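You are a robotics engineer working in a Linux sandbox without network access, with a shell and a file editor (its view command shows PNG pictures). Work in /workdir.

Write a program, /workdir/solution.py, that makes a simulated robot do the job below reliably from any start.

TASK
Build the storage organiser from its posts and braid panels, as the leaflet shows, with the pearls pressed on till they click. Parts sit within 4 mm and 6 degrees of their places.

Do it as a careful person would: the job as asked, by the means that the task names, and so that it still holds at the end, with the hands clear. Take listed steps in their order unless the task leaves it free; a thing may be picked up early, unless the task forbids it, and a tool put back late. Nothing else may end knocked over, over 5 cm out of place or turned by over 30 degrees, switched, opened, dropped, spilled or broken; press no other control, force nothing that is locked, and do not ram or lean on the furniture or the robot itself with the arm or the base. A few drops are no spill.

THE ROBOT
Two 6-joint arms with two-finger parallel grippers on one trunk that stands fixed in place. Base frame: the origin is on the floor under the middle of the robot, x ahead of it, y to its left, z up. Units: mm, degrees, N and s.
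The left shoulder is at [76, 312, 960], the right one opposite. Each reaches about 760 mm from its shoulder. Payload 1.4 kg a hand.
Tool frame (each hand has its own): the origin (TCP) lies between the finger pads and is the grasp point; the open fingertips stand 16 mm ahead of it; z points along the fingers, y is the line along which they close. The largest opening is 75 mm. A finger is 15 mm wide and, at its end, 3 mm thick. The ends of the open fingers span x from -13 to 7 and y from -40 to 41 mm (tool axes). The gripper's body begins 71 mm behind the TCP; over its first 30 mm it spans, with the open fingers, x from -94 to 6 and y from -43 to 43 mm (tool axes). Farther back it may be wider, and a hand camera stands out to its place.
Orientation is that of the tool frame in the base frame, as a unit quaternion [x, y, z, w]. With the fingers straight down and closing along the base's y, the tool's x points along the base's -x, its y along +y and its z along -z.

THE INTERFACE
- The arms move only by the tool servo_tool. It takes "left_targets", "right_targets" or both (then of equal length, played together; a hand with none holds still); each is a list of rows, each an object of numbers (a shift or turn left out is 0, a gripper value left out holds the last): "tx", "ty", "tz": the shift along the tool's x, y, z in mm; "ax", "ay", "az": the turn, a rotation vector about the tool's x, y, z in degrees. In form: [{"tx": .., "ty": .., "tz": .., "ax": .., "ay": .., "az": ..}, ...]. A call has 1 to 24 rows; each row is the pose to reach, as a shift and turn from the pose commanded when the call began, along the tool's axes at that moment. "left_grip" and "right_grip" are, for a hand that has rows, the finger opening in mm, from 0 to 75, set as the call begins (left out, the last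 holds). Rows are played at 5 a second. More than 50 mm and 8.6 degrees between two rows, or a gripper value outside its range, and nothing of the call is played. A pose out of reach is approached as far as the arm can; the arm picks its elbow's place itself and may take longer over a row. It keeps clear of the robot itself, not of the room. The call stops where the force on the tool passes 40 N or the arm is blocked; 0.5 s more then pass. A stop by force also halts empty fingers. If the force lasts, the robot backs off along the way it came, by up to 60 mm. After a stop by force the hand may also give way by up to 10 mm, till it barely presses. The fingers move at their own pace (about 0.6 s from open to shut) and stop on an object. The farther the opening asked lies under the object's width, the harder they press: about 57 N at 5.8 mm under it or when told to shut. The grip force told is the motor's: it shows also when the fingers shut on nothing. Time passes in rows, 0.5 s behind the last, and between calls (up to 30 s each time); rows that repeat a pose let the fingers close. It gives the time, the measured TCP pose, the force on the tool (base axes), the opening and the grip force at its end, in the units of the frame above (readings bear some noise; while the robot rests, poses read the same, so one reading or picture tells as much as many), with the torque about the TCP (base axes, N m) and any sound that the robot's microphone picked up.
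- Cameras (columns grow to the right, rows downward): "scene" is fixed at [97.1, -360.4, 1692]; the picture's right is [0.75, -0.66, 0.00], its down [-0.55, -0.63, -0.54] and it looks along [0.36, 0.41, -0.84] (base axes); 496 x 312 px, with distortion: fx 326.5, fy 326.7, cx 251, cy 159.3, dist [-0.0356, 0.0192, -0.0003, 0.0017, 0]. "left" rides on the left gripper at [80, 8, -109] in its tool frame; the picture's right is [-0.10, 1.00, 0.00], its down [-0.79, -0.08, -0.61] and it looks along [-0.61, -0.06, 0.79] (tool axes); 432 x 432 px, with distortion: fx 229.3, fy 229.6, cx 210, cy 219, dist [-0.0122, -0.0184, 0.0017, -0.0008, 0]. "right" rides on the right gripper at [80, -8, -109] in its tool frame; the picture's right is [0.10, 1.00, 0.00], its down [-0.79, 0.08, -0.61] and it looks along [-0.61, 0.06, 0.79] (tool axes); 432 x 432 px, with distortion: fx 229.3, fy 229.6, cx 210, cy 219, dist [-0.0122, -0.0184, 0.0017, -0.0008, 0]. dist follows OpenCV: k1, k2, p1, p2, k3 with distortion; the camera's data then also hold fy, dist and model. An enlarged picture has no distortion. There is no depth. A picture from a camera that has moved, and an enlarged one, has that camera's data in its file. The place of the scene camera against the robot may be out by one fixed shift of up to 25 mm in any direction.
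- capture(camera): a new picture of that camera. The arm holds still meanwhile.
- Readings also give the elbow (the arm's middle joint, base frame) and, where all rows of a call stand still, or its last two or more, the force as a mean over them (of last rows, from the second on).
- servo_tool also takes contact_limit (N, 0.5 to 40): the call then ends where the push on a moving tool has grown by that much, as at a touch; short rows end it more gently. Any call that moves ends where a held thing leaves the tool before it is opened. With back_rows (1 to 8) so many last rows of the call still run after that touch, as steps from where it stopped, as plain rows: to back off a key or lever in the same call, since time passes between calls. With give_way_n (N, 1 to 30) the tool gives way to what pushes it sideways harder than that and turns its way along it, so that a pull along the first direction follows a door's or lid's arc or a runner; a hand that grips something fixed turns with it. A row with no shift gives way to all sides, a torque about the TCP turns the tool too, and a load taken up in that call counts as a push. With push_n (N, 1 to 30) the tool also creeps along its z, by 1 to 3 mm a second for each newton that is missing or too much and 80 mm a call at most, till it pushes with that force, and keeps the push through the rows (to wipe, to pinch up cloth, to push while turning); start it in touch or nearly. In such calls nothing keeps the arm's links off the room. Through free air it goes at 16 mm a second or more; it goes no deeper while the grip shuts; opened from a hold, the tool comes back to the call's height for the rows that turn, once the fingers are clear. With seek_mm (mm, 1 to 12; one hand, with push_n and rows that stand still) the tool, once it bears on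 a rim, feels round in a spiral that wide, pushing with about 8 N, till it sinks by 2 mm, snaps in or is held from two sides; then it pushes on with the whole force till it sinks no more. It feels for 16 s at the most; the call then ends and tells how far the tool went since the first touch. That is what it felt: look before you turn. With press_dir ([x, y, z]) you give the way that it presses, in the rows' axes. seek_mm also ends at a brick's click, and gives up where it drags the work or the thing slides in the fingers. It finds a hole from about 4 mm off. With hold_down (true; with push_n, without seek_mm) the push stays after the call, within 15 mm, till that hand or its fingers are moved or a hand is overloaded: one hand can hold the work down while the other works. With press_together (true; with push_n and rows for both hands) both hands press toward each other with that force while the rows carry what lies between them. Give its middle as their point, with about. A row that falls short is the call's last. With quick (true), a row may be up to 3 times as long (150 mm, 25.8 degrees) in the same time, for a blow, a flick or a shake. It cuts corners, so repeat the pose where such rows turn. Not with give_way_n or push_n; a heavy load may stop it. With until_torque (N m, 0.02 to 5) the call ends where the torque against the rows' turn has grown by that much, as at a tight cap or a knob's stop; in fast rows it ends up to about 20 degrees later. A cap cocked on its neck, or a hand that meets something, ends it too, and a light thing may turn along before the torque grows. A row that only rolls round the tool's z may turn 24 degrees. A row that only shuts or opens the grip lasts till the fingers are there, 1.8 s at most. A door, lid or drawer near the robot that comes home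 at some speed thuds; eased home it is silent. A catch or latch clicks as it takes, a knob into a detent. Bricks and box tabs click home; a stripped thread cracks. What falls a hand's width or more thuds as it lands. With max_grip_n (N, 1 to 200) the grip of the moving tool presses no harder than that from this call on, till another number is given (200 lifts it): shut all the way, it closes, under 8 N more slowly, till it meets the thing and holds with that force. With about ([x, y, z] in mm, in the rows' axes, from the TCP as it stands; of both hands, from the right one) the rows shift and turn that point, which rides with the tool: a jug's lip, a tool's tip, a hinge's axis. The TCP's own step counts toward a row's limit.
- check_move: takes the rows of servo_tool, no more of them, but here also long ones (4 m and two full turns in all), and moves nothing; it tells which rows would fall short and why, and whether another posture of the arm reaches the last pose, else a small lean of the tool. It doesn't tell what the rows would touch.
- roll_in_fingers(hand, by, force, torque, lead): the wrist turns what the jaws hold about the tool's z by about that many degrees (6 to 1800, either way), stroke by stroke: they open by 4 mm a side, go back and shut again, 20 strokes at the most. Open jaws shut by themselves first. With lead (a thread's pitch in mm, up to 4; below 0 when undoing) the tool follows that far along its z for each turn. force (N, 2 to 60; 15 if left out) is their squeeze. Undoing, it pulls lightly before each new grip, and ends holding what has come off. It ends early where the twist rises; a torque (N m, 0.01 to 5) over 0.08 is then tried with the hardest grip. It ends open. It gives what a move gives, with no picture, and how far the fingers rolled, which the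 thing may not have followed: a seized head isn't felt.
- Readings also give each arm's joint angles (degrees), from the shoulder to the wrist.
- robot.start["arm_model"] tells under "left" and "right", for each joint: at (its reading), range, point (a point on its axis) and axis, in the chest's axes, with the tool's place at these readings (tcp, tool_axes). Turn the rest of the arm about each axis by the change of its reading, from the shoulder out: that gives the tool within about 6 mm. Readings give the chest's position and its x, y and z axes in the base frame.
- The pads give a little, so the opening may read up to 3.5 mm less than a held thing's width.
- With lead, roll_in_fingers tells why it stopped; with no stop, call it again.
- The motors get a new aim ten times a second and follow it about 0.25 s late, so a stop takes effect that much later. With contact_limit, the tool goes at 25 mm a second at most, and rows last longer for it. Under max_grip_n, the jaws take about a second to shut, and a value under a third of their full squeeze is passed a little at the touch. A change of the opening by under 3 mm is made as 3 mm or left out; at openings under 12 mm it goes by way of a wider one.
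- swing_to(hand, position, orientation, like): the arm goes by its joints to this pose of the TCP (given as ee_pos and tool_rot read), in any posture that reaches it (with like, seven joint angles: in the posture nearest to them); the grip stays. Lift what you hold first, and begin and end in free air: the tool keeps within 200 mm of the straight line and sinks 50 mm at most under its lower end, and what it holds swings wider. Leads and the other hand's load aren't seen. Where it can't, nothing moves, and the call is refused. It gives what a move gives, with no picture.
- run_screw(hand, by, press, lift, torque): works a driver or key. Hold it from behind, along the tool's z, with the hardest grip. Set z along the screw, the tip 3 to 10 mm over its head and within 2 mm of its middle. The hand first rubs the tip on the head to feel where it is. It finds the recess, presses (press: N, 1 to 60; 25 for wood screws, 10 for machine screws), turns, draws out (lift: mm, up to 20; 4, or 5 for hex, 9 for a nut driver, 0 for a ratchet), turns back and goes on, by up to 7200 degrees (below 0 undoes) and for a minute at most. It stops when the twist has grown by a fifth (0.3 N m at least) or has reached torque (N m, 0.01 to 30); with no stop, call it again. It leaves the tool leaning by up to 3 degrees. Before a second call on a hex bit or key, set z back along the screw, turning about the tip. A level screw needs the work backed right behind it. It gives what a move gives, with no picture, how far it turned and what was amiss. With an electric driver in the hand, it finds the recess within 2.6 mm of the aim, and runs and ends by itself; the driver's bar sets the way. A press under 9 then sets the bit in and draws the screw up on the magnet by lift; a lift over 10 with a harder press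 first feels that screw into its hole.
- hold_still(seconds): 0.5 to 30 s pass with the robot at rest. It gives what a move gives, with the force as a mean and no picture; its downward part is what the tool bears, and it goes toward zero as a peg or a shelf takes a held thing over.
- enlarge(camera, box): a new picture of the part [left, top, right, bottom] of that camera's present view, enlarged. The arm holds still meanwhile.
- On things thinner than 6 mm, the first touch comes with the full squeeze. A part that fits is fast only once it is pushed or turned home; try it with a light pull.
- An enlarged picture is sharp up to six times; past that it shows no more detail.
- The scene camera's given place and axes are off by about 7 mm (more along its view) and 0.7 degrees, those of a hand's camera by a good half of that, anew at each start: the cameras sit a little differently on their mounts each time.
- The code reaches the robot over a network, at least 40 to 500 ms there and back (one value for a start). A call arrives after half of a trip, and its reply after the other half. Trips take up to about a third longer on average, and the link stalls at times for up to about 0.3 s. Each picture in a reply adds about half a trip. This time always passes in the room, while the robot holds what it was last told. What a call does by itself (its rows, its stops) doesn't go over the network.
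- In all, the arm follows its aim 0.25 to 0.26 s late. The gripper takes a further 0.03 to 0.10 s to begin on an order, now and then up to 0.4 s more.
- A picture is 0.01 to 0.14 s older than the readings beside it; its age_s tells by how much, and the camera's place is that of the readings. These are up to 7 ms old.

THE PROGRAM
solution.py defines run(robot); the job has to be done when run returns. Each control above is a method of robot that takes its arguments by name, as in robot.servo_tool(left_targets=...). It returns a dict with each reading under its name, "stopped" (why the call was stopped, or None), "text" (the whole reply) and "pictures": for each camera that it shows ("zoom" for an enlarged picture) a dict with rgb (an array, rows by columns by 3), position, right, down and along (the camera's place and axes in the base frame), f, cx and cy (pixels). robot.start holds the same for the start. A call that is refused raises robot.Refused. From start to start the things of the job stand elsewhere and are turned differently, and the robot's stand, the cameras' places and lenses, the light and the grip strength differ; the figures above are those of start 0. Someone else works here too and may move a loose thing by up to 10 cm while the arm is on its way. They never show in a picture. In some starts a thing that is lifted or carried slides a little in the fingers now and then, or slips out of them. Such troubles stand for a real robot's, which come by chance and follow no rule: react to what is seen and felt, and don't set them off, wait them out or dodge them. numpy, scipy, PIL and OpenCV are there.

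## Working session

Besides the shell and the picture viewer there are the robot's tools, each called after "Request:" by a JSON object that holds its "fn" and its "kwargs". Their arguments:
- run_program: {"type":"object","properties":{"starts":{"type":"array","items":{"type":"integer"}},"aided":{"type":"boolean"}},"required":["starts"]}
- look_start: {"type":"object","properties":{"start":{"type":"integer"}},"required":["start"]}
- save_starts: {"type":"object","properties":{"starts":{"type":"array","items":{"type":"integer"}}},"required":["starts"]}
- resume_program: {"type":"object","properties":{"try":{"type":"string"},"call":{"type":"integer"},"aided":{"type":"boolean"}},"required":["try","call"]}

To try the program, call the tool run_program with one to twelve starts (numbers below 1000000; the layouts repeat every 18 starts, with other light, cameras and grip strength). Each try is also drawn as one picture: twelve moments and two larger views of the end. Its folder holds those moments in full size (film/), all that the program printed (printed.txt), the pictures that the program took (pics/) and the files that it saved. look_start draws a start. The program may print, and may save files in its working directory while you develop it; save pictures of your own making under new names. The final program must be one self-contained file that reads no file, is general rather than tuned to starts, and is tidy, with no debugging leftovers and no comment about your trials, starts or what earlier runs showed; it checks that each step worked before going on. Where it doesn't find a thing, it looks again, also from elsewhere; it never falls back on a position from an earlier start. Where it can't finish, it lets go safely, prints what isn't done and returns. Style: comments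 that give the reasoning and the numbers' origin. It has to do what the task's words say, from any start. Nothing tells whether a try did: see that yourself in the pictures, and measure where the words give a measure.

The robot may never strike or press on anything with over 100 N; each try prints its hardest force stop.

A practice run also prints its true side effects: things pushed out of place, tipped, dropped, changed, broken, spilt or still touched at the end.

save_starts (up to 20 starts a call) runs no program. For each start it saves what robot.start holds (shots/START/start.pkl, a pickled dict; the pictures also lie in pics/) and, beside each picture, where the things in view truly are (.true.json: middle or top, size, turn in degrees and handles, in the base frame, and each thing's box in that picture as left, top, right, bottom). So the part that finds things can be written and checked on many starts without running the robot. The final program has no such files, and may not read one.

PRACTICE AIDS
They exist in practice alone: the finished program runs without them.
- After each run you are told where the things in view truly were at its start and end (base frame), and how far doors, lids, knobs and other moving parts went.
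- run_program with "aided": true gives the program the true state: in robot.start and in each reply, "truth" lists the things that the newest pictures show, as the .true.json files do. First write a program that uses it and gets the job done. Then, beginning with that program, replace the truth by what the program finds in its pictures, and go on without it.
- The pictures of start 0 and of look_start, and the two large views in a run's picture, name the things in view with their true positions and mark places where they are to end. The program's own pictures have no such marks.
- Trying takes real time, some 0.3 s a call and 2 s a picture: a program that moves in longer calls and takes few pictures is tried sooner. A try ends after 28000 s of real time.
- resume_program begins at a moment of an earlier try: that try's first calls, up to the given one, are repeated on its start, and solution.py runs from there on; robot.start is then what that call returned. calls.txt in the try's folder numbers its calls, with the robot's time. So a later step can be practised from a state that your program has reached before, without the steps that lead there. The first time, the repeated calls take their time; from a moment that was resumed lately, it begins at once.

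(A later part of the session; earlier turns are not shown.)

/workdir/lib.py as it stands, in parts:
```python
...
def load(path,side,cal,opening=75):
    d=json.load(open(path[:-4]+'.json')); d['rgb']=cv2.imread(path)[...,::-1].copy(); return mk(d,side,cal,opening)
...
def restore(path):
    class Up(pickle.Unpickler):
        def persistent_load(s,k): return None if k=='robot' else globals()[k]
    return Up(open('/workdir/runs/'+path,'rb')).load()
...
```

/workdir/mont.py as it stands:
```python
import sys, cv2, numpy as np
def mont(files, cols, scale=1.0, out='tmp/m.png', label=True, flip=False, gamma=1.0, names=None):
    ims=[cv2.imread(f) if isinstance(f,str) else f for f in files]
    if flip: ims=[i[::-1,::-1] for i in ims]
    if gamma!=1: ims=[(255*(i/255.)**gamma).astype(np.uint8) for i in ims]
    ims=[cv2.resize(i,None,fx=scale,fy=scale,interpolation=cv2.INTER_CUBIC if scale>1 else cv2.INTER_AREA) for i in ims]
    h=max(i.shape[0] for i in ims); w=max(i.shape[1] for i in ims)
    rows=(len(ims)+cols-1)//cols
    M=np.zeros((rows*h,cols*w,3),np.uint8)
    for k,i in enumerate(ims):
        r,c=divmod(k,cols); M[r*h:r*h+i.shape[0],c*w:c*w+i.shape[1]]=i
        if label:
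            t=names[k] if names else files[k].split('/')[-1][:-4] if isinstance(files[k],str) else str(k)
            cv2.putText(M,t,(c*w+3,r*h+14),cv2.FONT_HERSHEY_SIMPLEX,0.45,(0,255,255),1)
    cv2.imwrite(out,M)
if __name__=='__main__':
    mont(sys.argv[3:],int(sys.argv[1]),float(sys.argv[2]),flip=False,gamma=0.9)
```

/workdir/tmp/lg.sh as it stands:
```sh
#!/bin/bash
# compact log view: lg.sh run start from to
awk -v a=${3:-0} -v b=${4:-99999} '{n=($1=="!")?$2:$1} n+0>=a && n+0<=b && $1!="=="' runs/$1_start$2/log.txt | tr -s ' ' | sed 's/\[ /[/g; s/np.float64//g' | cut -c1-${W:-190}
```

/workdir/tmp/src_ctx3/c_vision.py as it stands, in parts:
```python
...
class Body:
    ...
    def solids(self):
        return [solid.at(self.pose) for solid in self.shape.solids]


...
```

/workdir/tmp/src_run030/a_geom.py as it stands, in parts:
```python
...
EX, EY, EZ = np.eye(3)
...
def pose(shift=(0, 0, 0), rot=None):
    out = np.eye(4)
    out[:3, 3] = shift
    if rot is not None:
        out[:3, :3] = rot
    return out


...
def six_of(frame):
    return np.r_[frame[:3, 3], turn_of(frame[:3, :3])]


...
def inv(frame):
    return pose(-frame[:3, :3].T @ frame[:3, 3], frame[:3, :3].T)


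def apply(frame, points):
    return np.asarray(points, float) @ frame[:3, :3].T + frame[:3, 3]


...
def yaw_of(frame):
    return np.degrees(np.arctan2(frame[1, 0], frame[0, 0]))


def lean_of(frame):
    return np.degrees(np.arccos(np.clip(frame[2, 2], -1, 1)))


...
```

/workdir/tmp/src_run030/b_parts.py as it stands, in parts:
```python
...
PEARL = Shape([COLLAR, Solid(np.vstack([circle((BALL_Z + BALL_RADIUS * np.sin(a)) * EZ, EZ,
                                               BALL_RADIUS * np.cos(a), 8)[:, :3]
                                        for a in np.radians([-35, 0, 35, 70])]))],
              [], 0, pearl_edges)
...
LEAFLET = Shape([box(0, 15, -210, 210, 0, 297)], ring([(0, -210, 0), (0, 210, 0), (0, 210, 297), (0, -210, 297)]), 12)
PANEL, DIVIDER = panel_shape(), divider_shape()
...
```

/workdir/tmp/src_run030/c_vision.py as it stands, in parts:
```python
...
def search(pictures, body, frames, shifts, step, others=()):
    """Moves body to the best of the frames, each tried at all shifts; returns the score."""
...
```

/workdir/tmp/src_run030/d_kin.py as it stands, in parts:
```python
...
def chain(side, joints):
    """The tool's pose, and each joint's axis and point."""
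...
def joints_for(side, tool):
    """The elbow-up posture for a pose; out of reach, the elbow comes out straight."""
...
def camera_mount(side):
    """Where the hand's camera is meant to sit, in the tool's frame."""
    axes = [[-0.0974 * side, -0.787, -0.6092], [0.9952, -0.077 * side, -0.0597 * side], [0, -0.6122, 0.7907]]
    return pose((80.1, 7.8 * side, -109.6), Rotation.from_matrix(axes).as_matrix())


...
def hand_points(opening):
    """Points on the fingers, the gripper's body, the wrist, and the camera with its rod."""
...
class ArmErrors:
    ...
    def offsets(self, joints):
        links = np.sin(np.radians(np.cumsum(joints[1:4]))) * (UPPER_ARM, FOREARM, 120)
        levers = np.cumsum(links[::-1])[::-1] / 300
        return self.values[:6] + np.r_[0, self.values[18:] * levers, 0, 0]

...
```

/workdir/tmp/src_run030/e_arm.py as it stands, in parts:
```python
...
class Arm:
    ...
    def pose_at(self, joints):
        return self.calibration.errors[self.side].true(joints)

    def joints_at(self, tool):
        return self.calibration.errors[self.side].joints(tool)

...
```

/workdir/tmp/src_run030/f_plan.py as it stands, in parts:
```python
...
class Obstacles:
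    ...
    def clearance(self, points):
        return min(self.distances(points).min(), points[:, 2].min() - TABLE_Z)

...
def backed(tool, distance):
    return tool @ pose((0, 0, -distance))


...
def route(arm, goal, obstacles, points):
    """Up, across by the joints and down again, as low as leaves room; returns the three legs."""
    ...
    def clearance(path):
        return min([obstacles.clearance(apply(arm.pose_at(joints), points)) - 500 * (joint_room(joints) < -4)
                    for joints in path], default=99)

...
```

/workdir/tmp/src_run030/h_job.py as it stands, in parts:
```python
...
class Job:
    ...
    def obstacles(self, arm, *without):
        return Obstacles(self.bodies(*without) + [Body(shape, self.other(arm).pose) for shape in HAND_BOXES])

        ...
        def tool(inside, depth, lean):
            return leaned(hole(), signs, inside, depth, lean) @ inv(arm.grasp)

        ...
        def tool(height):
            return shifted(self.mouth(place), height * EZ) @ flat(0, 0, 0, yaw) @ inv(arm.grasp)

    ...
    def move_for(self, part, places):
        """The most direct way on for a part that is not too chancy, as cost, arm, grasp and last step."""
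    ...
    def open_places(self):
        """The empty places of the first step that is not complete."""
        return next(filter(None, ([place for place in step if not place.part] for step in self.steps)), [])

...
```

```bash
cd /workdir; ls runs | grep -E "^02[6-9]|^03" | tr '\n' ' '; for d in runs/028_start*; do echo "== $d"; grep -E "TROUBLE|LOST|STUCK|gone|rethink|END" $d/log.txt | cut -c1-150 | head -8; done; W=160 tmp/lg.sh 030 21 405 480
```

```text
026_start0 026_start3 026_start7 027_start0 028_start15 028_start3 028_start4 028_start7 028_start8 028_start9 029_start0 030_start19 030_start20 030_start21 030_start23 030_start24 030_start28 030_start29 030_start30 030_start31 030_start32 030_start34 030_start35 031_start30 == runs/028_start15
   287 TROUBLE the right arm did not get there: out of reach
   399 TROUBLE the red panel sticks in its grooves
   415 rethink 35 insert_panel
   446 TROUBLE the right arm did not get there: stopped in row 4 (right hand): the held thing left the tool; the commanded pose is now the measured on
   447 LOST red panel [ 633.1 -230.2  831.8]
   553 TROUBLE the fingers did not get the divider
   630 TROUBLE the divider does not go into its grooves
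   645 rethink 0 insert_panel
== runs/028_start3
   398 TROUBLE the way is out of the right arm's reach
   415 rethink inf insert_panel
   418 TROUBLE the way is out of the right arm's reach
   434 rethink inf insert_panel
   437 TROUBLE the way is out of the right arm's reach
   453 rethink inf insert_panel
   456 TROUBLE the way is out of the right arm's reach
   472 rethink inf insert_panel
== runs/028_start4
END [] 515 MB
== runs/028_start7
   481 TROUBLE the red panel sticks in its grooves
   484 TROUBLE the right arm did not get there: stopped in row 11 (right hand): the held thing left the tool; the commanded pose is now the measured o
   485 rethink 35 insert_panel
   495 TROUBLE the base or the held part is not as expected
   496 LOST red panel [352.6 -94.1 889.9]
STUCK no grasp takes the red panel on
END ['red panel', 'green panel', 'green panel', 'divider', 'pearl', 'pearl', 'pearl', 'pearl'] 524 MB
== runs/028_start8
   634 TROUBLE the left arm did not get there: out of reach
   649 gone pearl [341.5 336.7 759.2]
END [] 577 MB
== runs/028_start9
   445 TROUBLE the right arm did not get there: stopped in row 15 (right hand): the held thing left the tool; the commanded pose is now the measured o
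   446 LOST green panel [ 378.7 -153.2  919.4]
   465 TROUBLE the green panel is not where it was
   479 gone pearl [ 315.8 -231.7  765.4]
   586 TROUBLE the pearl is not where it was
   604 gone pearl [504.  334.3 760.8]
END [] 508 MB
 408 inspect 0.86 1248 0.62 205 [0.7 2. 0.6 0.4 -0.1 -0.2] [-1.4 2.6 -4.4 12.2 1.7 0.6]
 417 inspect 0.86 967 0.75 228 [1.4 -1.2 -1. -0. -0.2 0.2] [-0.6 2.2 -0.1 0. 0.6 -0.9]
 428 inspect 0.65 715 0.79 225 [-1.1 0.4 -1.5 -0.1 0.1 -0.5] [0.1 0.3 -0.2 -0.2 -0.2 -0. ]
 428 panel [-10.2 -15.8 -10.2 -15.7] [-2.3 -3.2] [-5.7 -4.7] [-4.1 -3.4]
 428 panel failed [-10.2 -15.8 -10.2 -15.7] [-2.3 -3.2]
 428 TROUBLE the way is out of the right arm's reach
 444 find base 0.77 3345 [1.8 1.1 -0. -0.1 -0.1 0. ]
 444 found [] []
 444 rethink 51.35 insert_panel
 ! 446 servo_tool ['stopped in row 18 (right hand): the held thing left the tool; the commanded pose is now the measured one']
 446 TROUBLE the right arm did not get there: stopped in row 18 (right hand): the held thing left the tool; the commanded pose is now the measured one
 447 LOST green panel [439. -30.6 911.9]
 460 find base 0.69 3111 [-0. -1.1 -0. -0. 0. -0.2]
 460 found [('green panel', [429.0, -64.0, 752.0], 87)] []
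 460 PLAN green panel [566. -112. 781.] 3 left insert_panel cost 40 tilt 52 skew 16 [0. 100.]
 465 refind 0.85 167 [0.1 -2. -1.1 0.1 3.4 0.6]
 468 eased 15.0 [0.7 -1.8 -8.1 0.8 1.8 0.4] None
 470 took green panel 8.5 [6.1 1.8 1.2 0.2 0.6 -0.3]
 477 inspect 0.82 809 0.73 202 [-0. 2.2 -0.4 -0.1 -0.2 0.4] [-2.2 -6.7 1.3 -9.8 2.7 -0.1]
```

```bash
cd /workdir; cat > tmp/slides.py <<'E'
import re,sys,glob
import numpy as np
for f in sorted(glob.glob('runs/%s_start*/log.txt'%sys.argv[1])):
    kind=None; out=[]
    for l in open(f):
        if ' PLAN ' in l:
            m=re.search(r'PLAN (\w+( post| panel)?)',l); kind=m.group(1); t=re.search(r'tilt (\d+) skew (\d+)',l).groups()
        if ' inspect ' in l:
            v=re.findall(r'\[([^\]]*)\]',l)
            if len(v)>1:
                d=np.array(v[1].split(),float)
                if np.linalg.norm(d[:3])>4.5 or np.abs(d[3:5]).max()>5: out.append('%s@%s t%s s%s %s'%(kind.replace(' ','')[:6],l.split()[0],*t,np.round(d).astype(int).tolist()))
    print(f[5:16],'; '.join(out).replace(', ',','))
E
python3 tmp/slides.py 030
```

```text
030_start19 redpan@276 t32 s0 [-1,-4,2,0,0,1]; redpan@365 t32 s16 [-2,-6,2,0,3,0]; greenp@395 t46 s0 [-2,-5,1,0,2,0]
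030_start20 pearl@562 t14 s0 [-6,0,3,0,0,0]
030_start21 redpan@290 t39 s0 [-1,0,10,-1,2,0]; redpan@351 t25 s0 [-2,-2,4,1,3,0]; greenp@408 t53 s0 [-1,3,-4,12,2,1]; greenp@477 t52 s16 [-2,-7,1,-10,3,0]
030_start23 redpan@277 t32 s0 [-1,-4,-1,-5,1,0]; redpan@366 t25 s16 [-2,-4,1,0,3,0]; pearl@551 t10 s0 [-2,-3,3,1,0,0]
030_start24 redpan@324 t32 s0 [-2,-4,-1,-5,2,0]; redpan@363 t32 s0 [1,-4,2,0,0,0]; redpan@453 t46 s16 [-2,0,-5,-1,2,0]; greenp@483 t39 s0 [0,-6,2,0,0,1]; greenp@512 t18 s0 [-2,4,5,0,2,0]; divide@545 t52 s24 [-1,0,-8,1,0,0]; pearl@574 t14 s0 [-4,2,2,0,0,0]
030_start28 redpan@346 t18 s0 [-1,2,4,-1,2,0]; redpan@410 t18 s0 [-1,0,5,2,1,1]; divide@503 t18 s0 [0,1,4,-1,0,0]
030_start29 darkpo@101 t19 s0 [3,0,-3,0,-1,0]; redpan@319 t18 s0 [-2,-2,5,0,2,0]; greenp@414 t46 s0 [-2,-5,2,0,2,0]; pearl@580 t29 s0 [-4,2,6,10,16,0]
030_start30 redpan@294 t25 s0 [-1,-3,-5,-5,2,0]; redpan@303 t25 s0 [0,11,5,13,0,0]; redpan@314 t25 s0 [0,11,2,14,-1,0]; redpan@455 t32 s16 [-2,-5,3,0,1,0]; divide@617 t19 s14 [1,-1,6,0,-1,0]
030_start31 redpan@436 t18 s8 [-3,-5,1,0,3,0]; greenp@496 t18 s0 [-4,1,3,1,4,0]; pearl@596 t10 s0 [-4,0,4,-1,2,0]
030_start32 divide@524 t4 s0 [0,3,8,4,0,2]; divide@561 t4 s0 [1,-1,4,0,0,0]; divide@632 t4 s0 [-3,-3,1,-4,2,-2]
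030_start34 redpan@331 t18 s0 [-2,-2,4,0,3,0]; redpan@395 t25 s16 [-2,-3,7,-2,3,0]; greenp@426 t25 s0 [-2,6,2,-1,2,0]; greenp@456 t18 s0 [-3,2,3,0,3,1]; divide@490 t19 s14 [-1,-2,4,0,1,0]; pearl@517 t25 s0 [-7,-1,2,-2,24,0]; pearl@716 t19 s0 [-2,-5,2,-1,0,0]
030_start35 divide@469 t19 s14 [-2,-1,4,0,1,0]
```

```bash
cd /workdir; W=170 tmp/lg.sh 030 20 510 540; W=170 tmp/lg.sh 030 32 465 640 | grep -v "panel failed" | head -50
```

```text
 ! 510 servo_tool ['heard: snap']
 510 press 28 -4.75 [-1.5 -0.6 19.7] snap
 514 PLAN pearl [401. 292. 758.] 88 left set_down cost 24 tilt 35 skew 0 [429. 393.]
 520 refind 0.91 88 [-2.8 -1.2 0.1 -0.2 0.2 0. ]
 ! 521 servo_tool ['the left forearm leant on something, up to 25 N']
 ! 522 servo_tool ['the left forearm leant on something, up to 26 N']
 522 took pearl 0.0 [-4. 17.7 -10.4 -4.4 -2.2 -2.6]
 ! 523 servo_tool ['the left forearm leant on something, up to 25 N']
 ! 524 servo_tool ['the left forearm leant on something, up to 25 N']
 524 TROUBLE the fingers did not get the pearl
 537 gone pearl [399.8 291.7 761.1]
 537 found [('pearl', [430.0, 317.0, 760.0], 87)] []
 537 PLAN pearl [430. 317. 760.] 87 left set_down cost 21 tilt 25 skew 0 [429. 393.]
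 539 refind 1.0 97 [-1.3 -0.4 0.9 0.5 0.2 -0. ]
 467 PLAN divider [582. -384. 802.] 0 right insert_panel cost 20 tilt 32 skew 0 [0. 0.]
 475 refind 0.76 151 [3.5 -4.7 0.2 -0.2 0.7 -1.3]
 477 took divider 0.0 [-0.8 22.2 -23.5 -5.6 1.9 2.9]
 479 TROUBLE the fingers did not get the divider
 ! 480 hold_still ['stopped (right hand): the force on the tool passed its limit at 40 N (the readings are from after the stop); the commanded pose is now the measured on
 493 found [] []
 493 PLAN divider [576. -387. 805.] 3 right insert_panel cost 16 tilt 4 skew 0 [0. 0.]
 496 refind 0.71 164 [7.5 2.5 -3.9 0. 3.9 0.9]
 ! 499 servo_tool ['stopped in row 4 (right hand): the force on the tool passed its limit at 44 N (the readings are from after the stop); the commanded pose is now the me
 499 TROUBLE the right arm did not get there: stopped in row 4 (right hand): the force on the tool passed its limit at 44 N (the readings are from after the stop); the co
 517 found [] []
 517 rethink 0 insert_panel
 524 inspect 0.51 916 0.55 112 [9.3 -4.7 -4.9 -0. 0. 0.2] [-0.4 2.9 7.9 4.5 -0.2 2. ]
 527 inspect 0.68 761 0.48 95 [1. 0. 1.3 0.1 0.1 -0. ] [-1.2 2.6 2.4 0.1 0.8 0.6]
 529 inspect 0.57 1188 0.51 130 [0.9 -0.7 1. -0.8 0.9 0.6] [-1.1 2.7 1.7 -0.6 0.7 0.9]
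 538 inspect 0.72 716 0.53 107 [-0.5 0.9 0.2 0. 0. -0.5] [0.2 -0.6 1.5 -0.1 -0.2 0.3]
 538 panel [0.6 0. 0.6 0. ] [-1.9 -2.6] [-2.9 -3.2] [-1.5 -1.9]
 542 inspect 0.72 760 0.53 105 [1.4 -0.3 0.7 0.1 0. -0.4] [-0.7 0.8 -0.2 0.5 0.4 0. ]
 547 inspect 0.70 691 0.51 105 [-2. -0.1 0.1 0.1 0. 0.4] [1.1 -1.6 1.1 -1. -0.6 0.1]
 547 panel [-0.1 0.5 -0.1 0.4] [-1.9 -2.3] [-3.6 -4.1] [-1.7 -3.7]
 551 inspect 0.69 733 0.53 106 [1.7 0.1 0.2 0.1 -0. -0.3] [-1.2 0.7 -0.2 0.2 0.7 0.1]
 559 inspect 0.70 670 0.49 98 [-1.5 0.2 -0.2 -0. -0. 0.3] [0.7 -1.3 0.4 -1. -0.4 0. ]
 561 inspect 0.61 1137 0.53 133 [0.7 0.5 3.4 0.8 -0.9 -0.3] [0.9 -1.4 4.2 0.1 -0.4 0.1]
 561 panel [-0.4 -0.3 -0.4 -0.2] [-1.6 -2.4] [-2.6 -3.3] [-1.6 -2.2]
 566 inspect 0.69 685 0.53 112 [-1. 0. -0.3 0.1 0. 0.2] [-0.9 -0.1 -1.2 -0.2 0.5 -0.2]
 571 inspect 0.66 616 0.56 118 [-0.3 0.2 -0.4 0.1 -0. 0.2] [0.5 -0.2 0.4 -0.3 -0.4 0.3]
 571 panel [-0.4 -0.3 -0.4 -0.2] [-1.8 -2.5] [-2.6 -3. ] [-1.6 -2.5]
 575 inspect 0.70 694 0.54 110 [1. -0. 0.3 0.1 -0. -0.4] [-0.6 0.7 -0.5 0.5 0.4 -0.1]
 581 inspect 0.66 619 0.53 112 [-1.4 -0.1 -0.6 -0. -0. 0.4] [0.8 -0.8 0.5 -0.5 -0.5 0.2]
 581 panel [0.1 0.2 0.1 0.1] [-2.1 -2.9] [-3.1 -3.5] [-1.6 -2.8]
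 585 inspect 0.70 685 0.55 116 [0.9 0.1 0.5 0.1 0.1 -0.2] [-0.7 0.4 -0.7 0.4 0.5 -0.3]
 591 inspect 0.69 626 0.55 115 [-1. 0.2 -0.5 -0. 0. 0.2] [0.3 -0.5 1. -0.6 -0.2 0. ]
 591 panel [-0.1 -0.3 -0.1 -0.4] [-2.2 -3. ] [-3.3 -4.1] [-1.4 -3.1]
 592 TROUBLE the divider does not go into its grooves
 607 find base 0.52 2150 [2.4 -0.4 -0. -0.1 -0. 0.8]
 607 find base 0.21 957 [1.2 -0.7 -0.1 -0.1 -0. -32.2]
 607 found [] []
 607 rethink 35 insert_panel
 613 inspect 0.57 1000 0.53 108 [0.9 1.2 1.7 0.7 -0.1 -0. ] [-0.1 -0.1 1.7 0.2 0.2 -0.4]
 616 inspect 0.70 569 0.57 108 [0.2 -1.1 -1. -0. 0.1 0.5] [-0.1 -1.1 -1.7 -0.4 0.1 0. ]
 622 inspect 0.74 583 0.60 114 [-1.1 0.4 -1.4 -0.1 0. 0.4] [0.1 -0.1 -0.3 -0.5 -0.1 0.2]
 622 panel [-0.2 -0.3 -0.2 -0.1] [-1.7 -2.6] [-3.3 -3.7] [-1.8 -2.9]
 626 inspect 0.75 658 0.59 108 [0.8 -0.3 0.9 0.2 -0. -0. ] [-1.9 0. 0.4 -0.5 1.2 -0.2]
 632 inspect 0.75 548 0.80 151 [-1. 0.2 -0.7 0. -0. 0.4] [-3. -3.3 1.4 -3.5 2. -1.7]
 632 panel [-0.2 -0.1 -0.2 -0. ] [-0.8 -1. ] [-5. -4.8] [-0.3 -5.4]
 636 inspect 0.73 651 0.85 153 [1.2 -0.1 1.4 0.3 -0.1 -0.2] [-0.1 -0.1 0.3 -0. 0.3 -0.4]
```

```bash
cd /workdir; ls runs/030_start32/ | grep -E "d0(47|49|52|54|63)"; python3 mont.py 3 0.75 runs/030_start32/d0475a.jpg runs/030_start32/d0496a.jpg runs/030_start32/d0547a.jpg runs/030_start32/d0547b.jpg runs/030_start32/d0636a.jpg runs/030_start32/d0636b.jpg; ls runs/030_start32/film | head -20
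```

```text
d0475a.jpg
d0496a.jpg
d0524a.jpg
d0524b.jpg
d0527a.jpg
d0527b.jpg
d0529a.jpg
d0529b.jpg
d0542a.jpg
d0542b.jpg
d0547a.jpg
d0547b.jpg
d0632a.jpg
d0632b.jpg
d0636a.jpg
d0636b.jpg
00_0s.png
01_36s.png
02_106s.png
03_153s.png
04_217s.png
05_346s.png
06_481s.png
07_740s.png
08_870s.png
09_1021s.png
10_1264s.png
11_1453s.png
```

View /workdir/tmp/m.png

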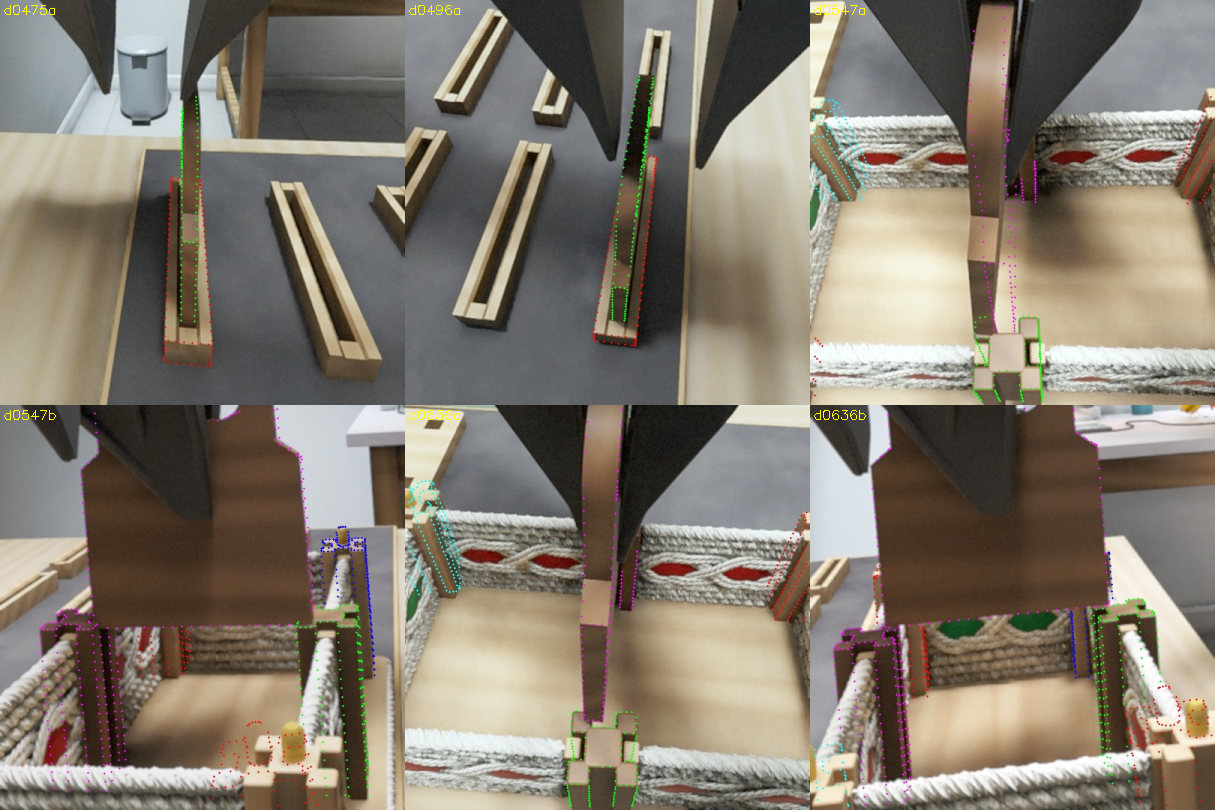

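```bash
cd /workdir; sed -n '468,478p' runs/030_start32/calls.txt | cut -c1-260; ls runs/030_start32/pics | sed -n '1,2p'; ls runs/030_start32/*.pkl | tr '\n' ' ' | sed 's/runs.030_start32.//g'; cat tmp/lib.py | head -40
```

```text
468 786.5 s servo_tool
469 789.5 s servo_tool
470 790.9 s servo_tool
471 791.7 s swing_to
472 795.7 s servo_tool
473 797.5 s servo_tool
474 798.9 s servo_tool
475 799.0 s enlarge
476 801.2 s servo_tool
477 803.0 s servo_tool
478 804.8 s servo_tool
000_left.json
000_left.png
state118.pkl state144.pkl state163.pkl state182.pkl state205.pkl state231.pkl state254.pkl state280.pkl state312.pkl state342.pkl state374.pkl state403.pkl state436.pkl state467.pkl state493.pkl state647.pkl state675.pkl state692.pkl state717.pkl state731.pkl state743.pkl state766.pkl state783.pkl state798.pkl state836.pkl state90.pkl cat: tmp/lib.py: No such file or directory
```

```bash
cd /workdir; cat lib.py; ls runs/030_start32/pics | wc -l; ls runs/030_start32/pics | sed -n '200,204p'; cat runs/030_start32/pics/$(ls runs/030_start32/pics | grep json | sed -n 100p) | head -c 600
```

```text
import glob as _g, pickle, json
for _f in sorted(_g.glob('/workdir/src/[a-y]_*.py')): exec(compile(open(_f).read(),_f,'exec'))
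from mont import mont
np.set_printoptions(precision=2,suppress=True,linewidth=200)
def load(path,side,cal,opening=75):
    d=json.load(open(path[:-4]+'.json')); d['rgb']=cv2.imread(path)[...,::-1].copy(); return mk(d,side,cal,opening)
def mk(d,side,cal,opening=75):
    p=Picture(d); p.side=side; p.hand=Body(hand_shape(opening),np.eye(4)); return cal.place(p)
def draw(pic,bodies,scale=1.5,gamma=0.75,others=(),pts=None):
    im=cv2.resize((255*(pic.rgb[...,::-1]/255.)**gamma).astype(np.uint8),None,fx=scale,fy=scale,interpolation=cv2.INTER_CUBIC)
    cols=[(0,255,0),(0,0,255),(255,0,255),(255,255,0),(255,0,0)]
    sets=[pic.project(apply(b.pose,pic.visible_edges(b,list(bodies)+list(others))[:,:3])) for b in bodies]+([pic.project(np.array(pts))] if pts is not None else [])
    for i,uv in enumerate(sets):
        for u,v in uv:
            if abs(u)<5000 and abs(v)<5000: cv2.circle(im,(int(round((u+.5)*scale-.5)),int(round((v+.5)*scale-.5))),1,cols[i%5],-1)
    return im[::-1,::-1].copy()
def restore(path):
    class Up(pickle.Unpickler):
        def persistent_load(s,k): return None if k=='robot' else globals()[k]
    return Up(open('/workdir/runs/'+path,'rb')).load()
STARTS=(1,3,4,7,8,9,13,15)
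def views(s): return pickle.load(open('/workdir/runs/021_start%d/views.pkl'%s,'rb'))
def truth(s):
    out={}
    for f in _g.glob('/workdir/shots/%d/**/*.true.json'%s,recursive=True):
        d=json.load(open(f))
        for t in (d if isinstance(d,list) else d.get('things',d.get('truth'))): out[json.dumps(t['centre'])]=t
    return list(out.values())
class FakeRobot:
    class Refused(Exception): pass
    def __init__(s,st): s.start=pickle.load(open('/workdir/shots/%d/start.pkl'%st,'rb'))
    def swing_to(s,**k): return s.start|{'stopped':None}
def dump(job,path):
    G={id(v):k for k,v in globals().items() if isinstance(v,(Shape,type))}
    class Pk(pickle.Pickler):
        def persistent_id(s,o): return 'robot' if o is job.robot else G.get(id(o))
    Pk(open('/workdir/runs/'+path,'wb')).dump(job)
def surveyed(s):
    job=restore('021_start%d/job.pkl'%s); V=views(s)
    return job,[mk(r,sd,job.calibration) for sd,t,r in V if t=='whole'],[mk(r,sd,job.calibration) for sd,t,r in V if t=='zoom']
Job.trace=lambda *a: None
416
437_zoom.png
438_zoom.json
438_zoom.png
443_zoom.json
443_zoom.png
{"position": [313.1, -166.9, 964.2], "right": [-0.9941, -0.0501, -0.0962], "down": [-0.1082, 0.5164, 0.8495], "along": [0.0072, 0.855, -0.5187], "f": 447.6, "cx": 211.4, "cy": 335.3, "age_s": 0.088}
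```

```bash
cd /workdir; cat > tmp/q1.py <<'E'
from lib import *
job=restore('030_start32/state493.pkl'); j0=restore('030_start32/state467.pkl')
arm=job.right
d=[p for p in j0.loose if p.shape is DIVIDER][0]
print('div',d.pose[:3,3],yaw_of(d.pose),lean_of(d.pose))
import glob
fs=sorted(glob.glob('runs/030_start32/pics/47*_zoom.png')+glob.glob('runs/030_start32/pics/49*_zoom.png')); print(fs)
for f in fs:
    p=load(f,-1,job.calibration,28); t=p.hand.pose
    print(f[-12:],t[:3,3],six_of(inv(d.pose)@t)[:3],'z',t[:3,2],'y',t[:3,1],p.joints)
j0.robot=None
c,a,g,fin=j0.move_for(d,j0.open_places())
print(a.name,c,g.tool[:3,3],backed(g.tool,42)[:3,3],g.tool[:3,2],g.tool[:3,1],g.opening,a.joints_at(backed(g.tool,42)))
E
timeout 100 python3 tmp/q1.py
```

```text
div [ 582.96 -384.3   747.92] 0.5759026008249268 0.5198463056048179
['runs/030_start32/pics/472_zoom.png', 'runs/030_start32/pics/473_zoom.png', 'runs/030_start32/pics/478_zoom.png', 'runs/030_start32/pics/479_zoom.png', 'runs/030_start32/pics/492_zoom.png']
472_zoom.png [367.23  88.14 881.68] [-209.76  474.45  136.13] z [ 0.31  0.01 -0.95] y [0.   1.   0.01] [ 53.56  46.63  59.35  58.4  103.85  54.47]
473_zoom.png [208.47  37.19 885.67] [-368.99  425.1   141.51] z [-0.17 -0.8  -0.58] y [ 0.96 -0.28  0.1 ] [  71.18   77.45   13.76  138.53   95.85 -175.91]
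478_zoom.png [366.5   85.82 864.57] [-210.66  472.16  119.03] z [ 0.3  -0.   -0.95] y [-0.  1. -0.] [ 53.52  47.54  61.57  56.21 103.89  54.38]
479_zoom.png [208.41  37.16 885.73] [-369.04  425.07  141.56] z [-0.17 -0.8  -0.58] y [ 0.96 -0.28  0.1 ] [  71.19   77.45   13.76  138.55   95.85 -175.87]
492_zoom.png [ 515.85 -245.99  837.03] [-64.91 138.89  89.84] z [-0.   -0.31 -0.95] y [ 1.  0. -0.] [  7.8   44.45  73.87  60.31 108.58 100.04]
right 20.910495725001745 [ 582.11 -384.22  841.92] [ 581.89 -361.96  877.54] [ 0.01 -0.53 -0.85] [1.   0.01 0.  ] 28.0 [ -1.61  63.15  31.5   79.89 122.84  89.4 ]
```

```bash
cd /workdir; cat > tmp/q1.py <<'E'
from lib import *
job=restore('030_start32/state493.pkl'); j0=restore('030_start32/state467.pkl')
d=[p for p in j0.loose if p.shape is DIVIDER][0]
import glob
for f in sorted(glob.glob('runs/030_start32/pics/*_zoom.json')):
    j=json.load(open(f))
    if np.linalg.norm(np.array(j['position'])-d.pose[:3,3]-150*EZ)<190:
        p=load(f[:-5]+'.png',-1,job.calibration,28); t=p.hand.pose
        print(f[-13:],t[:3,3],'z',t[:3,2],'y',t[:3,1],p.joints)
E
timeout 100 python3 tmp/q1.py
```

```text
391_zoom.json [ 517.25 -370.14  835.04] z [-0.   -0.31 -0.95] y [ 1. -0. -0.] [ -8.18  43.5   75.96  54.01 108.83  83.59]
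425_zoom.json [ 579.85 -272.22  834.41] z [-0.    0.31 -0.95] y [-1.    0.01  0.  ] [  2.55  60.83  44.31  70.18  73.39 -85.01]
456_zoom.json [ 451.96 -371.05  835.53] z [-0.   -0.31 -0.95] y [ 1. -0. -0.] [ -9.73  29.63  98.96  44.29 108.82  81.98]
524_zoom.json [ 603.71 -362.55  878.45] z [ 0.08 -0.53 -0.84] y [1.   0.01 0.08] [ -1.57  64.36  29.2   76.09 122.93  89.38]
533_zoom.json [ 576.51 -325.66  890.75] z [ 0.17 -0.23 -0.96] y [0.89 0.44 0.05] [ -3.18  52.28  47.81  65.33 103.61  61.67]
536_zoom.json [ 524.06 -367.19  885.58] z [ 0.37 -0.05 -0.93] y [0.15 0.99 0.  ] [-8.36 32.31 84.19 37.42 91.17  2.36]
539_zoom.json [ 550.67 -428.65  892.03] z [ 0.23  0.17 -0.96] y [-0.72  0.69 -0.05] [-14.64  47.86  55.44  61.84  78.61 -58.18]
543_zoom.json [ 538.94 -366.2   922.55] z [ 0.19 -0.04 -0.98] y [0.22 0.98 0.  ] [-8.05 48.15 48.13 68.56 91.98  6.36]
546_zoom.json [ 594.59 -393.73  869.1 ] z [ 0.07  0.06 -1.  ] y [-1.    0.   -0.07] [ -6.31  62.71  33.81  75.96  87.62 -94.25]
```

```bash
cd /workdir; cat > tmp/q2.py <<'E'
from lib import *
j=restore('030_start20/state514.pkl')
d=min([p for p in j.loose if p.shape is PEARL],key=lambda p:np.linalg.norm(p.pose[:2,3]-(401,292)))
c,a,g,fin=j.move_for(d,j.open_places())
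q=a.joints_at(g.tool); print(a.name,c,g.tool[:3,3],g.tool[:3,2],g.tool[:3,1],q)
t,ax,pt=chain(1,q); print(pt,ax[3])
for b in j.fixtures:
    if b.shape is LEAFLET: print(apply(b.pose,b.shape.solids[0].corners))
print(j.right.pose[:3,3])
E
timeout 100 python3 tmp/q2.py; ls runs/030_start20/film; ls runs/030_start20/d05[12]*
```

```text
left 24.66186982291861 [401.43 288.43 768.13] [-0.08  0.57 -0.82] [0.99 0.15 0.  ] [ 21.82  51.65  96.44  50.23 118.77 -53.69]
[[  60.    300.    960.  ]
 [  78.57  292.57  960.  ]
 [ 270.78  215.61 1123.79]
 [ 438.27  148.55  947.52]
 [ 416.67  157.19  877.27]
 [ 416.67  157.19  877.27]] [0.37 0.93 0.  ]
[[ 753.52 -195.38  752.51]
 [ 902.45 -195.03 1009.47]
 [ 768.67  224.24  743.15]
 [ 917.6   224.6  1000.11]
 [ 766.49 -196.01  744.99]
 [ 915.42 -195.66 1001.95]
 [ 781.64  223.61  735.64]
 [ 930.57  223.96  992.6 ]]
[ 299.1  -400.29 1000.89]
00_0s.png
01_32s.png
02_77s.png
03_150s.png
04_238s.png
05_334s.png
06_524s.png
07_720s.png
08_888s.png
09_1038s.png
10_1285s.png
11_1439s.png
runs/030_start20/d0520a.jpg
```

```bash
cd /workdir; cat > tmp/q3.py <<'E'
from lib import *
j=restore('030_start32/state467.pkl')
d=[p for p in j.loose if p.shape is DIVIDER][0]
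c,a,g,fin=j.move_for(d,j.open_places())
print(a.pose[:3,3],a.joints)
pts=hand_points(max(a.width,g.opening)); ob=j.obstacles(a)
for leg in route(a,backed(g.tool,42),ob,pts):
    print('leg')
    for q in leg: 
        t=a.pose_at(q); print('  ',t[:3,3],q,round(ob.clearance(apply(t,pts)),1))
E
timeout 100 python3 tmp/q3.py
```

```text
[ 354.6  -117.35  848.08] [ 33.59  15.97 115.99  30.43  99.69  35.  ]
leg
   [ 354.6  -117.35  863.08] [ 33.57  14.45 114.16  33.77  99.69  34.97] 21.0
   [ 354.6  -117.35  878.08] [ 33.54  13.12 112.14  37.12  99.68  34.95] 32.3
leg
   [ 357.12 -117.82  878.77] [ 33.28  13.49 111.51  37.48  99.86  35.36] 34.8
   [ 364.57 -119.33  880.8 ] [ 32.49  14.56 109.63  38.56 100.38  36.59] 37.3
   [ 376.69 -122.27  883.97] [ 31.19  16.32 106.56  40.32 101.23  38.6 ] 35.9
   [ 392.96 -127.16  887.98] [ 29.44  18.71 102.4   42.7  102.39  41.33] 34.1
   [ 412.66 -134.63  892.47] [ 27.28  21.66  97.27  45.64 103.82  44.69] 35.9
   [ 434.79 -145.26  897.03] [ 24.78  25.07  91.32  49.04 105.47  48.59] 41.8
   [ 458.17 -159.44  901.29] [ 22.01  28.85  84.75  52.81 107.3   52.9 ] 60.2
   [ 481.5  -177.24  904.94] [ 19.06  32.87  77.74  56.82 109.25  57.49] 86.5
   [ 503.49 -198.36  907.76] [ 16.02  37.02  70.51  60.96 111.26  62.23] 116.1
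   [ 523.02 -222.06  909.66] [ 12.97  41.17  63.28  65.1  113.27  66.97] 123.5
   [ 539.29 -247.26  910.66] [ 10.02  45.2   56.28  69.11 115.22  71.56] 98.1
   [ 551.92 -272.63  910.88] [  7.25  48.97  49.7   72.88 117.05  75.87] 74.9
   [ 560.97 -296.8   910.52] [  4.75  52.39  43.76  76.28 118.71  79.77] 55.5
   [ 566.87 -318.43  909.81] [  2.59  55.33  38.63  79.22 120.13  83.13] 43.1
   [ 570.31 -336.39  908.98] [  0.84  57.72  34.46  81.6  121.29  85.86] 35.8
   [ 572.05 -349.82  908.24] [ -0.45  59.48  31.4   83.36 122.14  87.87] 34.9
   [ 572.77 -358.1   907.72] [ -1.25  60.56  29.52  84.43 122.67  89.1 ] 34.5
   [ 572.96 -360.9   907.54] [ -1.51  60.92  28.89  84.8  122.84  89.51] 34.4
leg
   [ 577.42 -361.43  892.54] [ -1.56  61.84  30.61  82.14 122.84  89.46] 20.5
   [ 581.89 -361.96  877.54] [ -1.61  63.15  31.5   79.89 122.84  89.4 ] 11.7
```

```bash
cd /workdir; cat > tmp/q4.py <<'E'
from lib import *
import glob
for s in (19,20,21,23,24,28,29,30,31,32,34,35):
    f=sorted(glob.glob('runs/030_start%d/state*.pkl'%s))[0][5:]
    j=restore(f); print(s,[j.calibration.errors[k].values[:6].round(1) for k in (1,-1)], j.calibration.errors[-1].offsets(np.array([0,63,31,76,122,89.])).round(1))
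st=pickle.load(open('shots/0/start.pkl','rb'))
print([ (j['range']) for j in st['arm_model']['right']['joints']] if 'joints' in st['arm_model']['right'] else st['arm_model']['right'])
E
timeout 100 python3 tmp/q4.py
```

```text
19 [array([-0.2,  1.1, -1.2,  0.6, -1. ,  1.1]), array([ 0.2,  1.4,  0.5, -1.1,  1.1,  1. ])] [ 0.2  1.2  0.  -1.1  1.1  1. ]
20 [array([ 0.1,  0.9, -0. ,  1. ,  0.7, -0.9]), array([-0.7,  0.3, -0.4,  3.6, -2.6,  0.8])] [-0.7  0.8  0.3  3.7 -2.6  0.8]
21 [array([-0.1,  1.1, -1. ,  1.7, -0.5, -3.6]), array([-0. ,  0.5,  1.1, -1. , -0.5, -1.1])] [-0.   0.7  0.5 -0.9 -0.5 -1.1]
23 [array([ 0.4,  0.7,  0.5, -2.6,  2.3, -0.3]), array([-0.3,  2. , -0.1,  0.5, -1.4,  5.4])] [-0.3  1.8 -0.1  0.5 -1.4  5.4]
24 [array([ 0.3,  0.3, -0. , -0.9,  1.5,  0. ]), array([ 0.4,  0.8, -1. ,  2.1,  1.9,  0.3])] [ 0.4  0.7 -0.5  2.2  1.9  0.3]
28 [array([-0.3,  1. , -0.5,  2. , -2. , -0.7]), array([ 0.2,  0.8, -0.4,  0.8,  0.4,  2.1])] [ 0.2  0.7 -0.1  0.9  0.4  2.1]
29 [array([-0.6,  0.8, -0.3,  0.3, -2.2,  0.7]), array([-0.7,  0.9,  0.3,  2.3, -2.2,  2.5])] [-0.7  0.8  0.   2.3 -2.2  2.5]
30 [array([-0.3, -0.5,  0.4, -3.5, -1.2, -0.8]), array([-0.1,  1.1,  0.2, -2.1, -0.1,  3.6])] [-0.1  1.3 -0.4 -2.  -0.1  3.6]
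31 [array([-0.1,  0.5, -0.3,  0.4, -0.1, -1.9]), array([-0.1,  1.4, -0.1,  0.8,  0.8, -3. ])] [-0.1  1.2 -0.1  0.8  0.8 -3. ]
32 [array([ 0.2,  0.2,  0.2, -1.4,  0.1, -0.1]), array([-0.2,  1.4,  0.3,  3.5, -1. , -2.3])] [-0.2  1.3  0.3  3.6 -1.  -2.3]
34 [array([ 0.6,  1.4,  0.5,  0.2,  2.6, -0.5]), array([ 0.4,  1.1,  0.4, -2.4,  1.5, -3.5])] [ 0.4  1.  -0.1 -2.3  1.5 -3.5]
35 [array([-0.5,  0.8,  0.2,  1.9, -1.2,  0. ]), array([-0.3,  0.8,  1.2, -4.8, -1.7, -2.1])] [-0.3  1.   0.6 -4.6 -1.7 -2.1]
{'at': [-31.37, 4.93, 0.0, 101.64, 74.02, 90.25, -30.75], 'range': [[-148.0, 173.0], [-88.0, 118.0], [0.0, 0.0], [2.0, 175.0], [-88.0, 88.0], [2.0, 178.0], [-118.0, 118.0]], 'point': [[60.0, -300.0, -40.9], [77.1, -310.4, 0.0], [77.1, -310.4, 0.0], [96.5, -322.2, 263.0], [311.6, -453.3, 250.6], [344.6, -473.5, 176.2], [310.5, -452.9, 141.3]], 'axis': [[0.0, 0.0, 1.0], [0.5205, 0.8538, 0.0], [0.0, 0.0, 0.0], [0.5205, 0.8538, 0.0], [0.5205, 0.8538, 0.0], [-0.8538, 0.5205, 0.0104], [-0.0111, 0.0016, -0.9999]], 'slides': [False, False, False, False, False, False, False], 'tcp': [265.1, -452.2, 10.8], 'tool_axes': [[-0.9999, 0.0108, 0.0112], [0.0108, 0.9999, 0.0015], [-0.0111, 0.0016, -0.9999]]}
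```

```bash
cd /workdir; cat > tmp/q5.py <<'E'
from lib import *
import glob
for s in (19,20,21,23,24,28,29,30,31,32,34,35):
    f=sorted(glob.glob('runs/030_start%d/state*.pkl'%s))[0][5:]
    j=restore(f); out=[]
    for f in sorted(glob.glob('runs/030_start%d/pics/*_zoom.json'%s)):
        d=json.load(open(f)); read=pose(d['position'],Rotation.from_matrix(np.array([d['right'],d['down'],d['along']]).T).as_matrix())
        if read[1,3]<-150:
            q=joints_for(-1,read@inv(camera_mount(-1)))
            if q[3]>72 and q[2]>14: out.append((round(q[3],1),int(q[2]),int(q[4]),int(q[5])))
    print(s,round(j.calibration.errors[-1].values[3],1),sorted(out)[::-1][:4])
j=restore('030_start32/state467.pkl')
for b in j.fixtures:
    if b.shape is LEAFLET: print(apply(b.pose,b.shape.solids[0].corners)[:4])
E
timeout 100 python3 tmp/q5.py | sed 's/np.float64//g'; python3 mont.py 2 1 runs/030_start32/film/07_740s.png runs/030_start32/film/08_870s.png
```

```text
19 -1.1 [((82.0), 30, 50, -85), ((79.9), 51, 92, 18), ((79.9), 51, 92, 18), ((73.0), 94, 92, 26)]
20 3.6 [((78.0), 43, 93, 5), ((78.0), 43, 93, 5)]
21 -1.0 [((76.1), 50, 93, 12), ((76.1), 50, 93, 12), ((73.3), 43, 65, -85)]
23 0.5 [((76.5), 55, 94, 13), ((76.5), 54, 94, 13), ((72.2), 44, 52, -88)]
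24 2.1 [((76.5), 45, 90, 9), ((76.5), 45, 90, 9), ((73.8), 44, 105, 93)]
28 0.8 [((75.1), 103, 90, -4), ((75.1), 103, 90, -4), ((72.9), 108, 71, -74), ((72.9), 108, 71, -74)]
29 2.3 [((76.4), 36, 67, -81), ((73.9), 58, 96, 17), ((73.9), 58, 96, 17)]
30 -2.1 [((83.0), 54, 89, -9), ((82.8), 54, 89, -9), ((82.3), 56, 89, -9), ((81.7), 36, 78, -62)]
31 0.8 [((72.4), 34, 72, -66), ((72.1), 63, 91, 15), ((72.1), 63, 91, 15)]
32 3.5 [((76.1), 29, 122, 89), ((76.0), 33, 87, -94)]
34 -2.4 [((80.1), 34, 106, 93), ((79.2), 63, 87, -9), ((77.7), 58, 91, 15), ((77.7), 58, 91, 15)]
35 -4.8 [((83.4), 50, 94, 15), ((83.4), 50, 94, 15), ((81.6), 33, 73, -86), ((74.9), 98, 94, 20)]
[[ 722.29 -353.26  748.36]
 [ 870.47 -368.59 1005.3 ]
 [ 767.76   64.26  747.04]
 [ 915.94   48.94 1003.98]]
```

View /workdir/tmp/m.png

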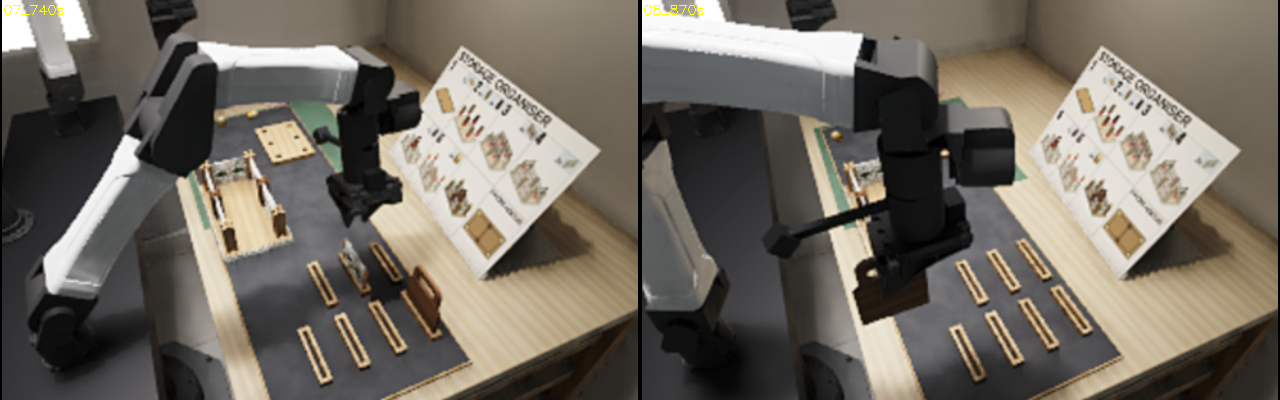

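```bash
cd /workdir
sed -n 1,25p tmp/insp.py
```

```text
# offline replay of inspect() on recorded pictures: insp.py run_start state calls(first of pair) ...
from lib import *
import glob
def pics(run):
    calls=[int(l.split()[0]) for l in open('runs/%s/calls.txt'%run) if l.split()[-1] in('enlarge','capture')]
    fs=sorted(glob.glob('runs/%s/pics/*.png'%run),key=lambda f:int(f.split('/')[-1].split('_')[0]))
    return dict(zip(calls,fs[len(fs)-len(calls):]))
def sequences(run):
    """per panel step: state, list of (call, reach)"""
    out=[];state=None
    for l in open('runs/%s/log.txt'%run):
        w=l.split()
        if w[0]=='==': state=int(w[2])
        if 'PLAN' in l:
            cur=[] if 'insert_panel' in l else None
            if cur is not None: out.append((state,l,cur))
        if len(w)>1 and w[1]=='inspect' and cur is not None: cur.append(int(w[0]))
        if 'TROUBLE' in l: cur=None
    return [o for o in out if o[2]]
def replay(run,state,line,calls,show=None):
    job=restore('%s/state%d.pkl'%(run,state)); F=pics(run); res=[]
    w=line.replace('[',' ').replace(']',' ').split(); i=[k for k,x in enumerate(w) if x.endswith('.')][0]
    at=np.array([float(x) for x in w[i:i+3]])
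    part=min(job.loose,key=lambda p:np.linalg.norm(apply(p.pose,p.shape.centre)-at))
    key='runs/%s/grasp%d.pkl'%(run,state)
```

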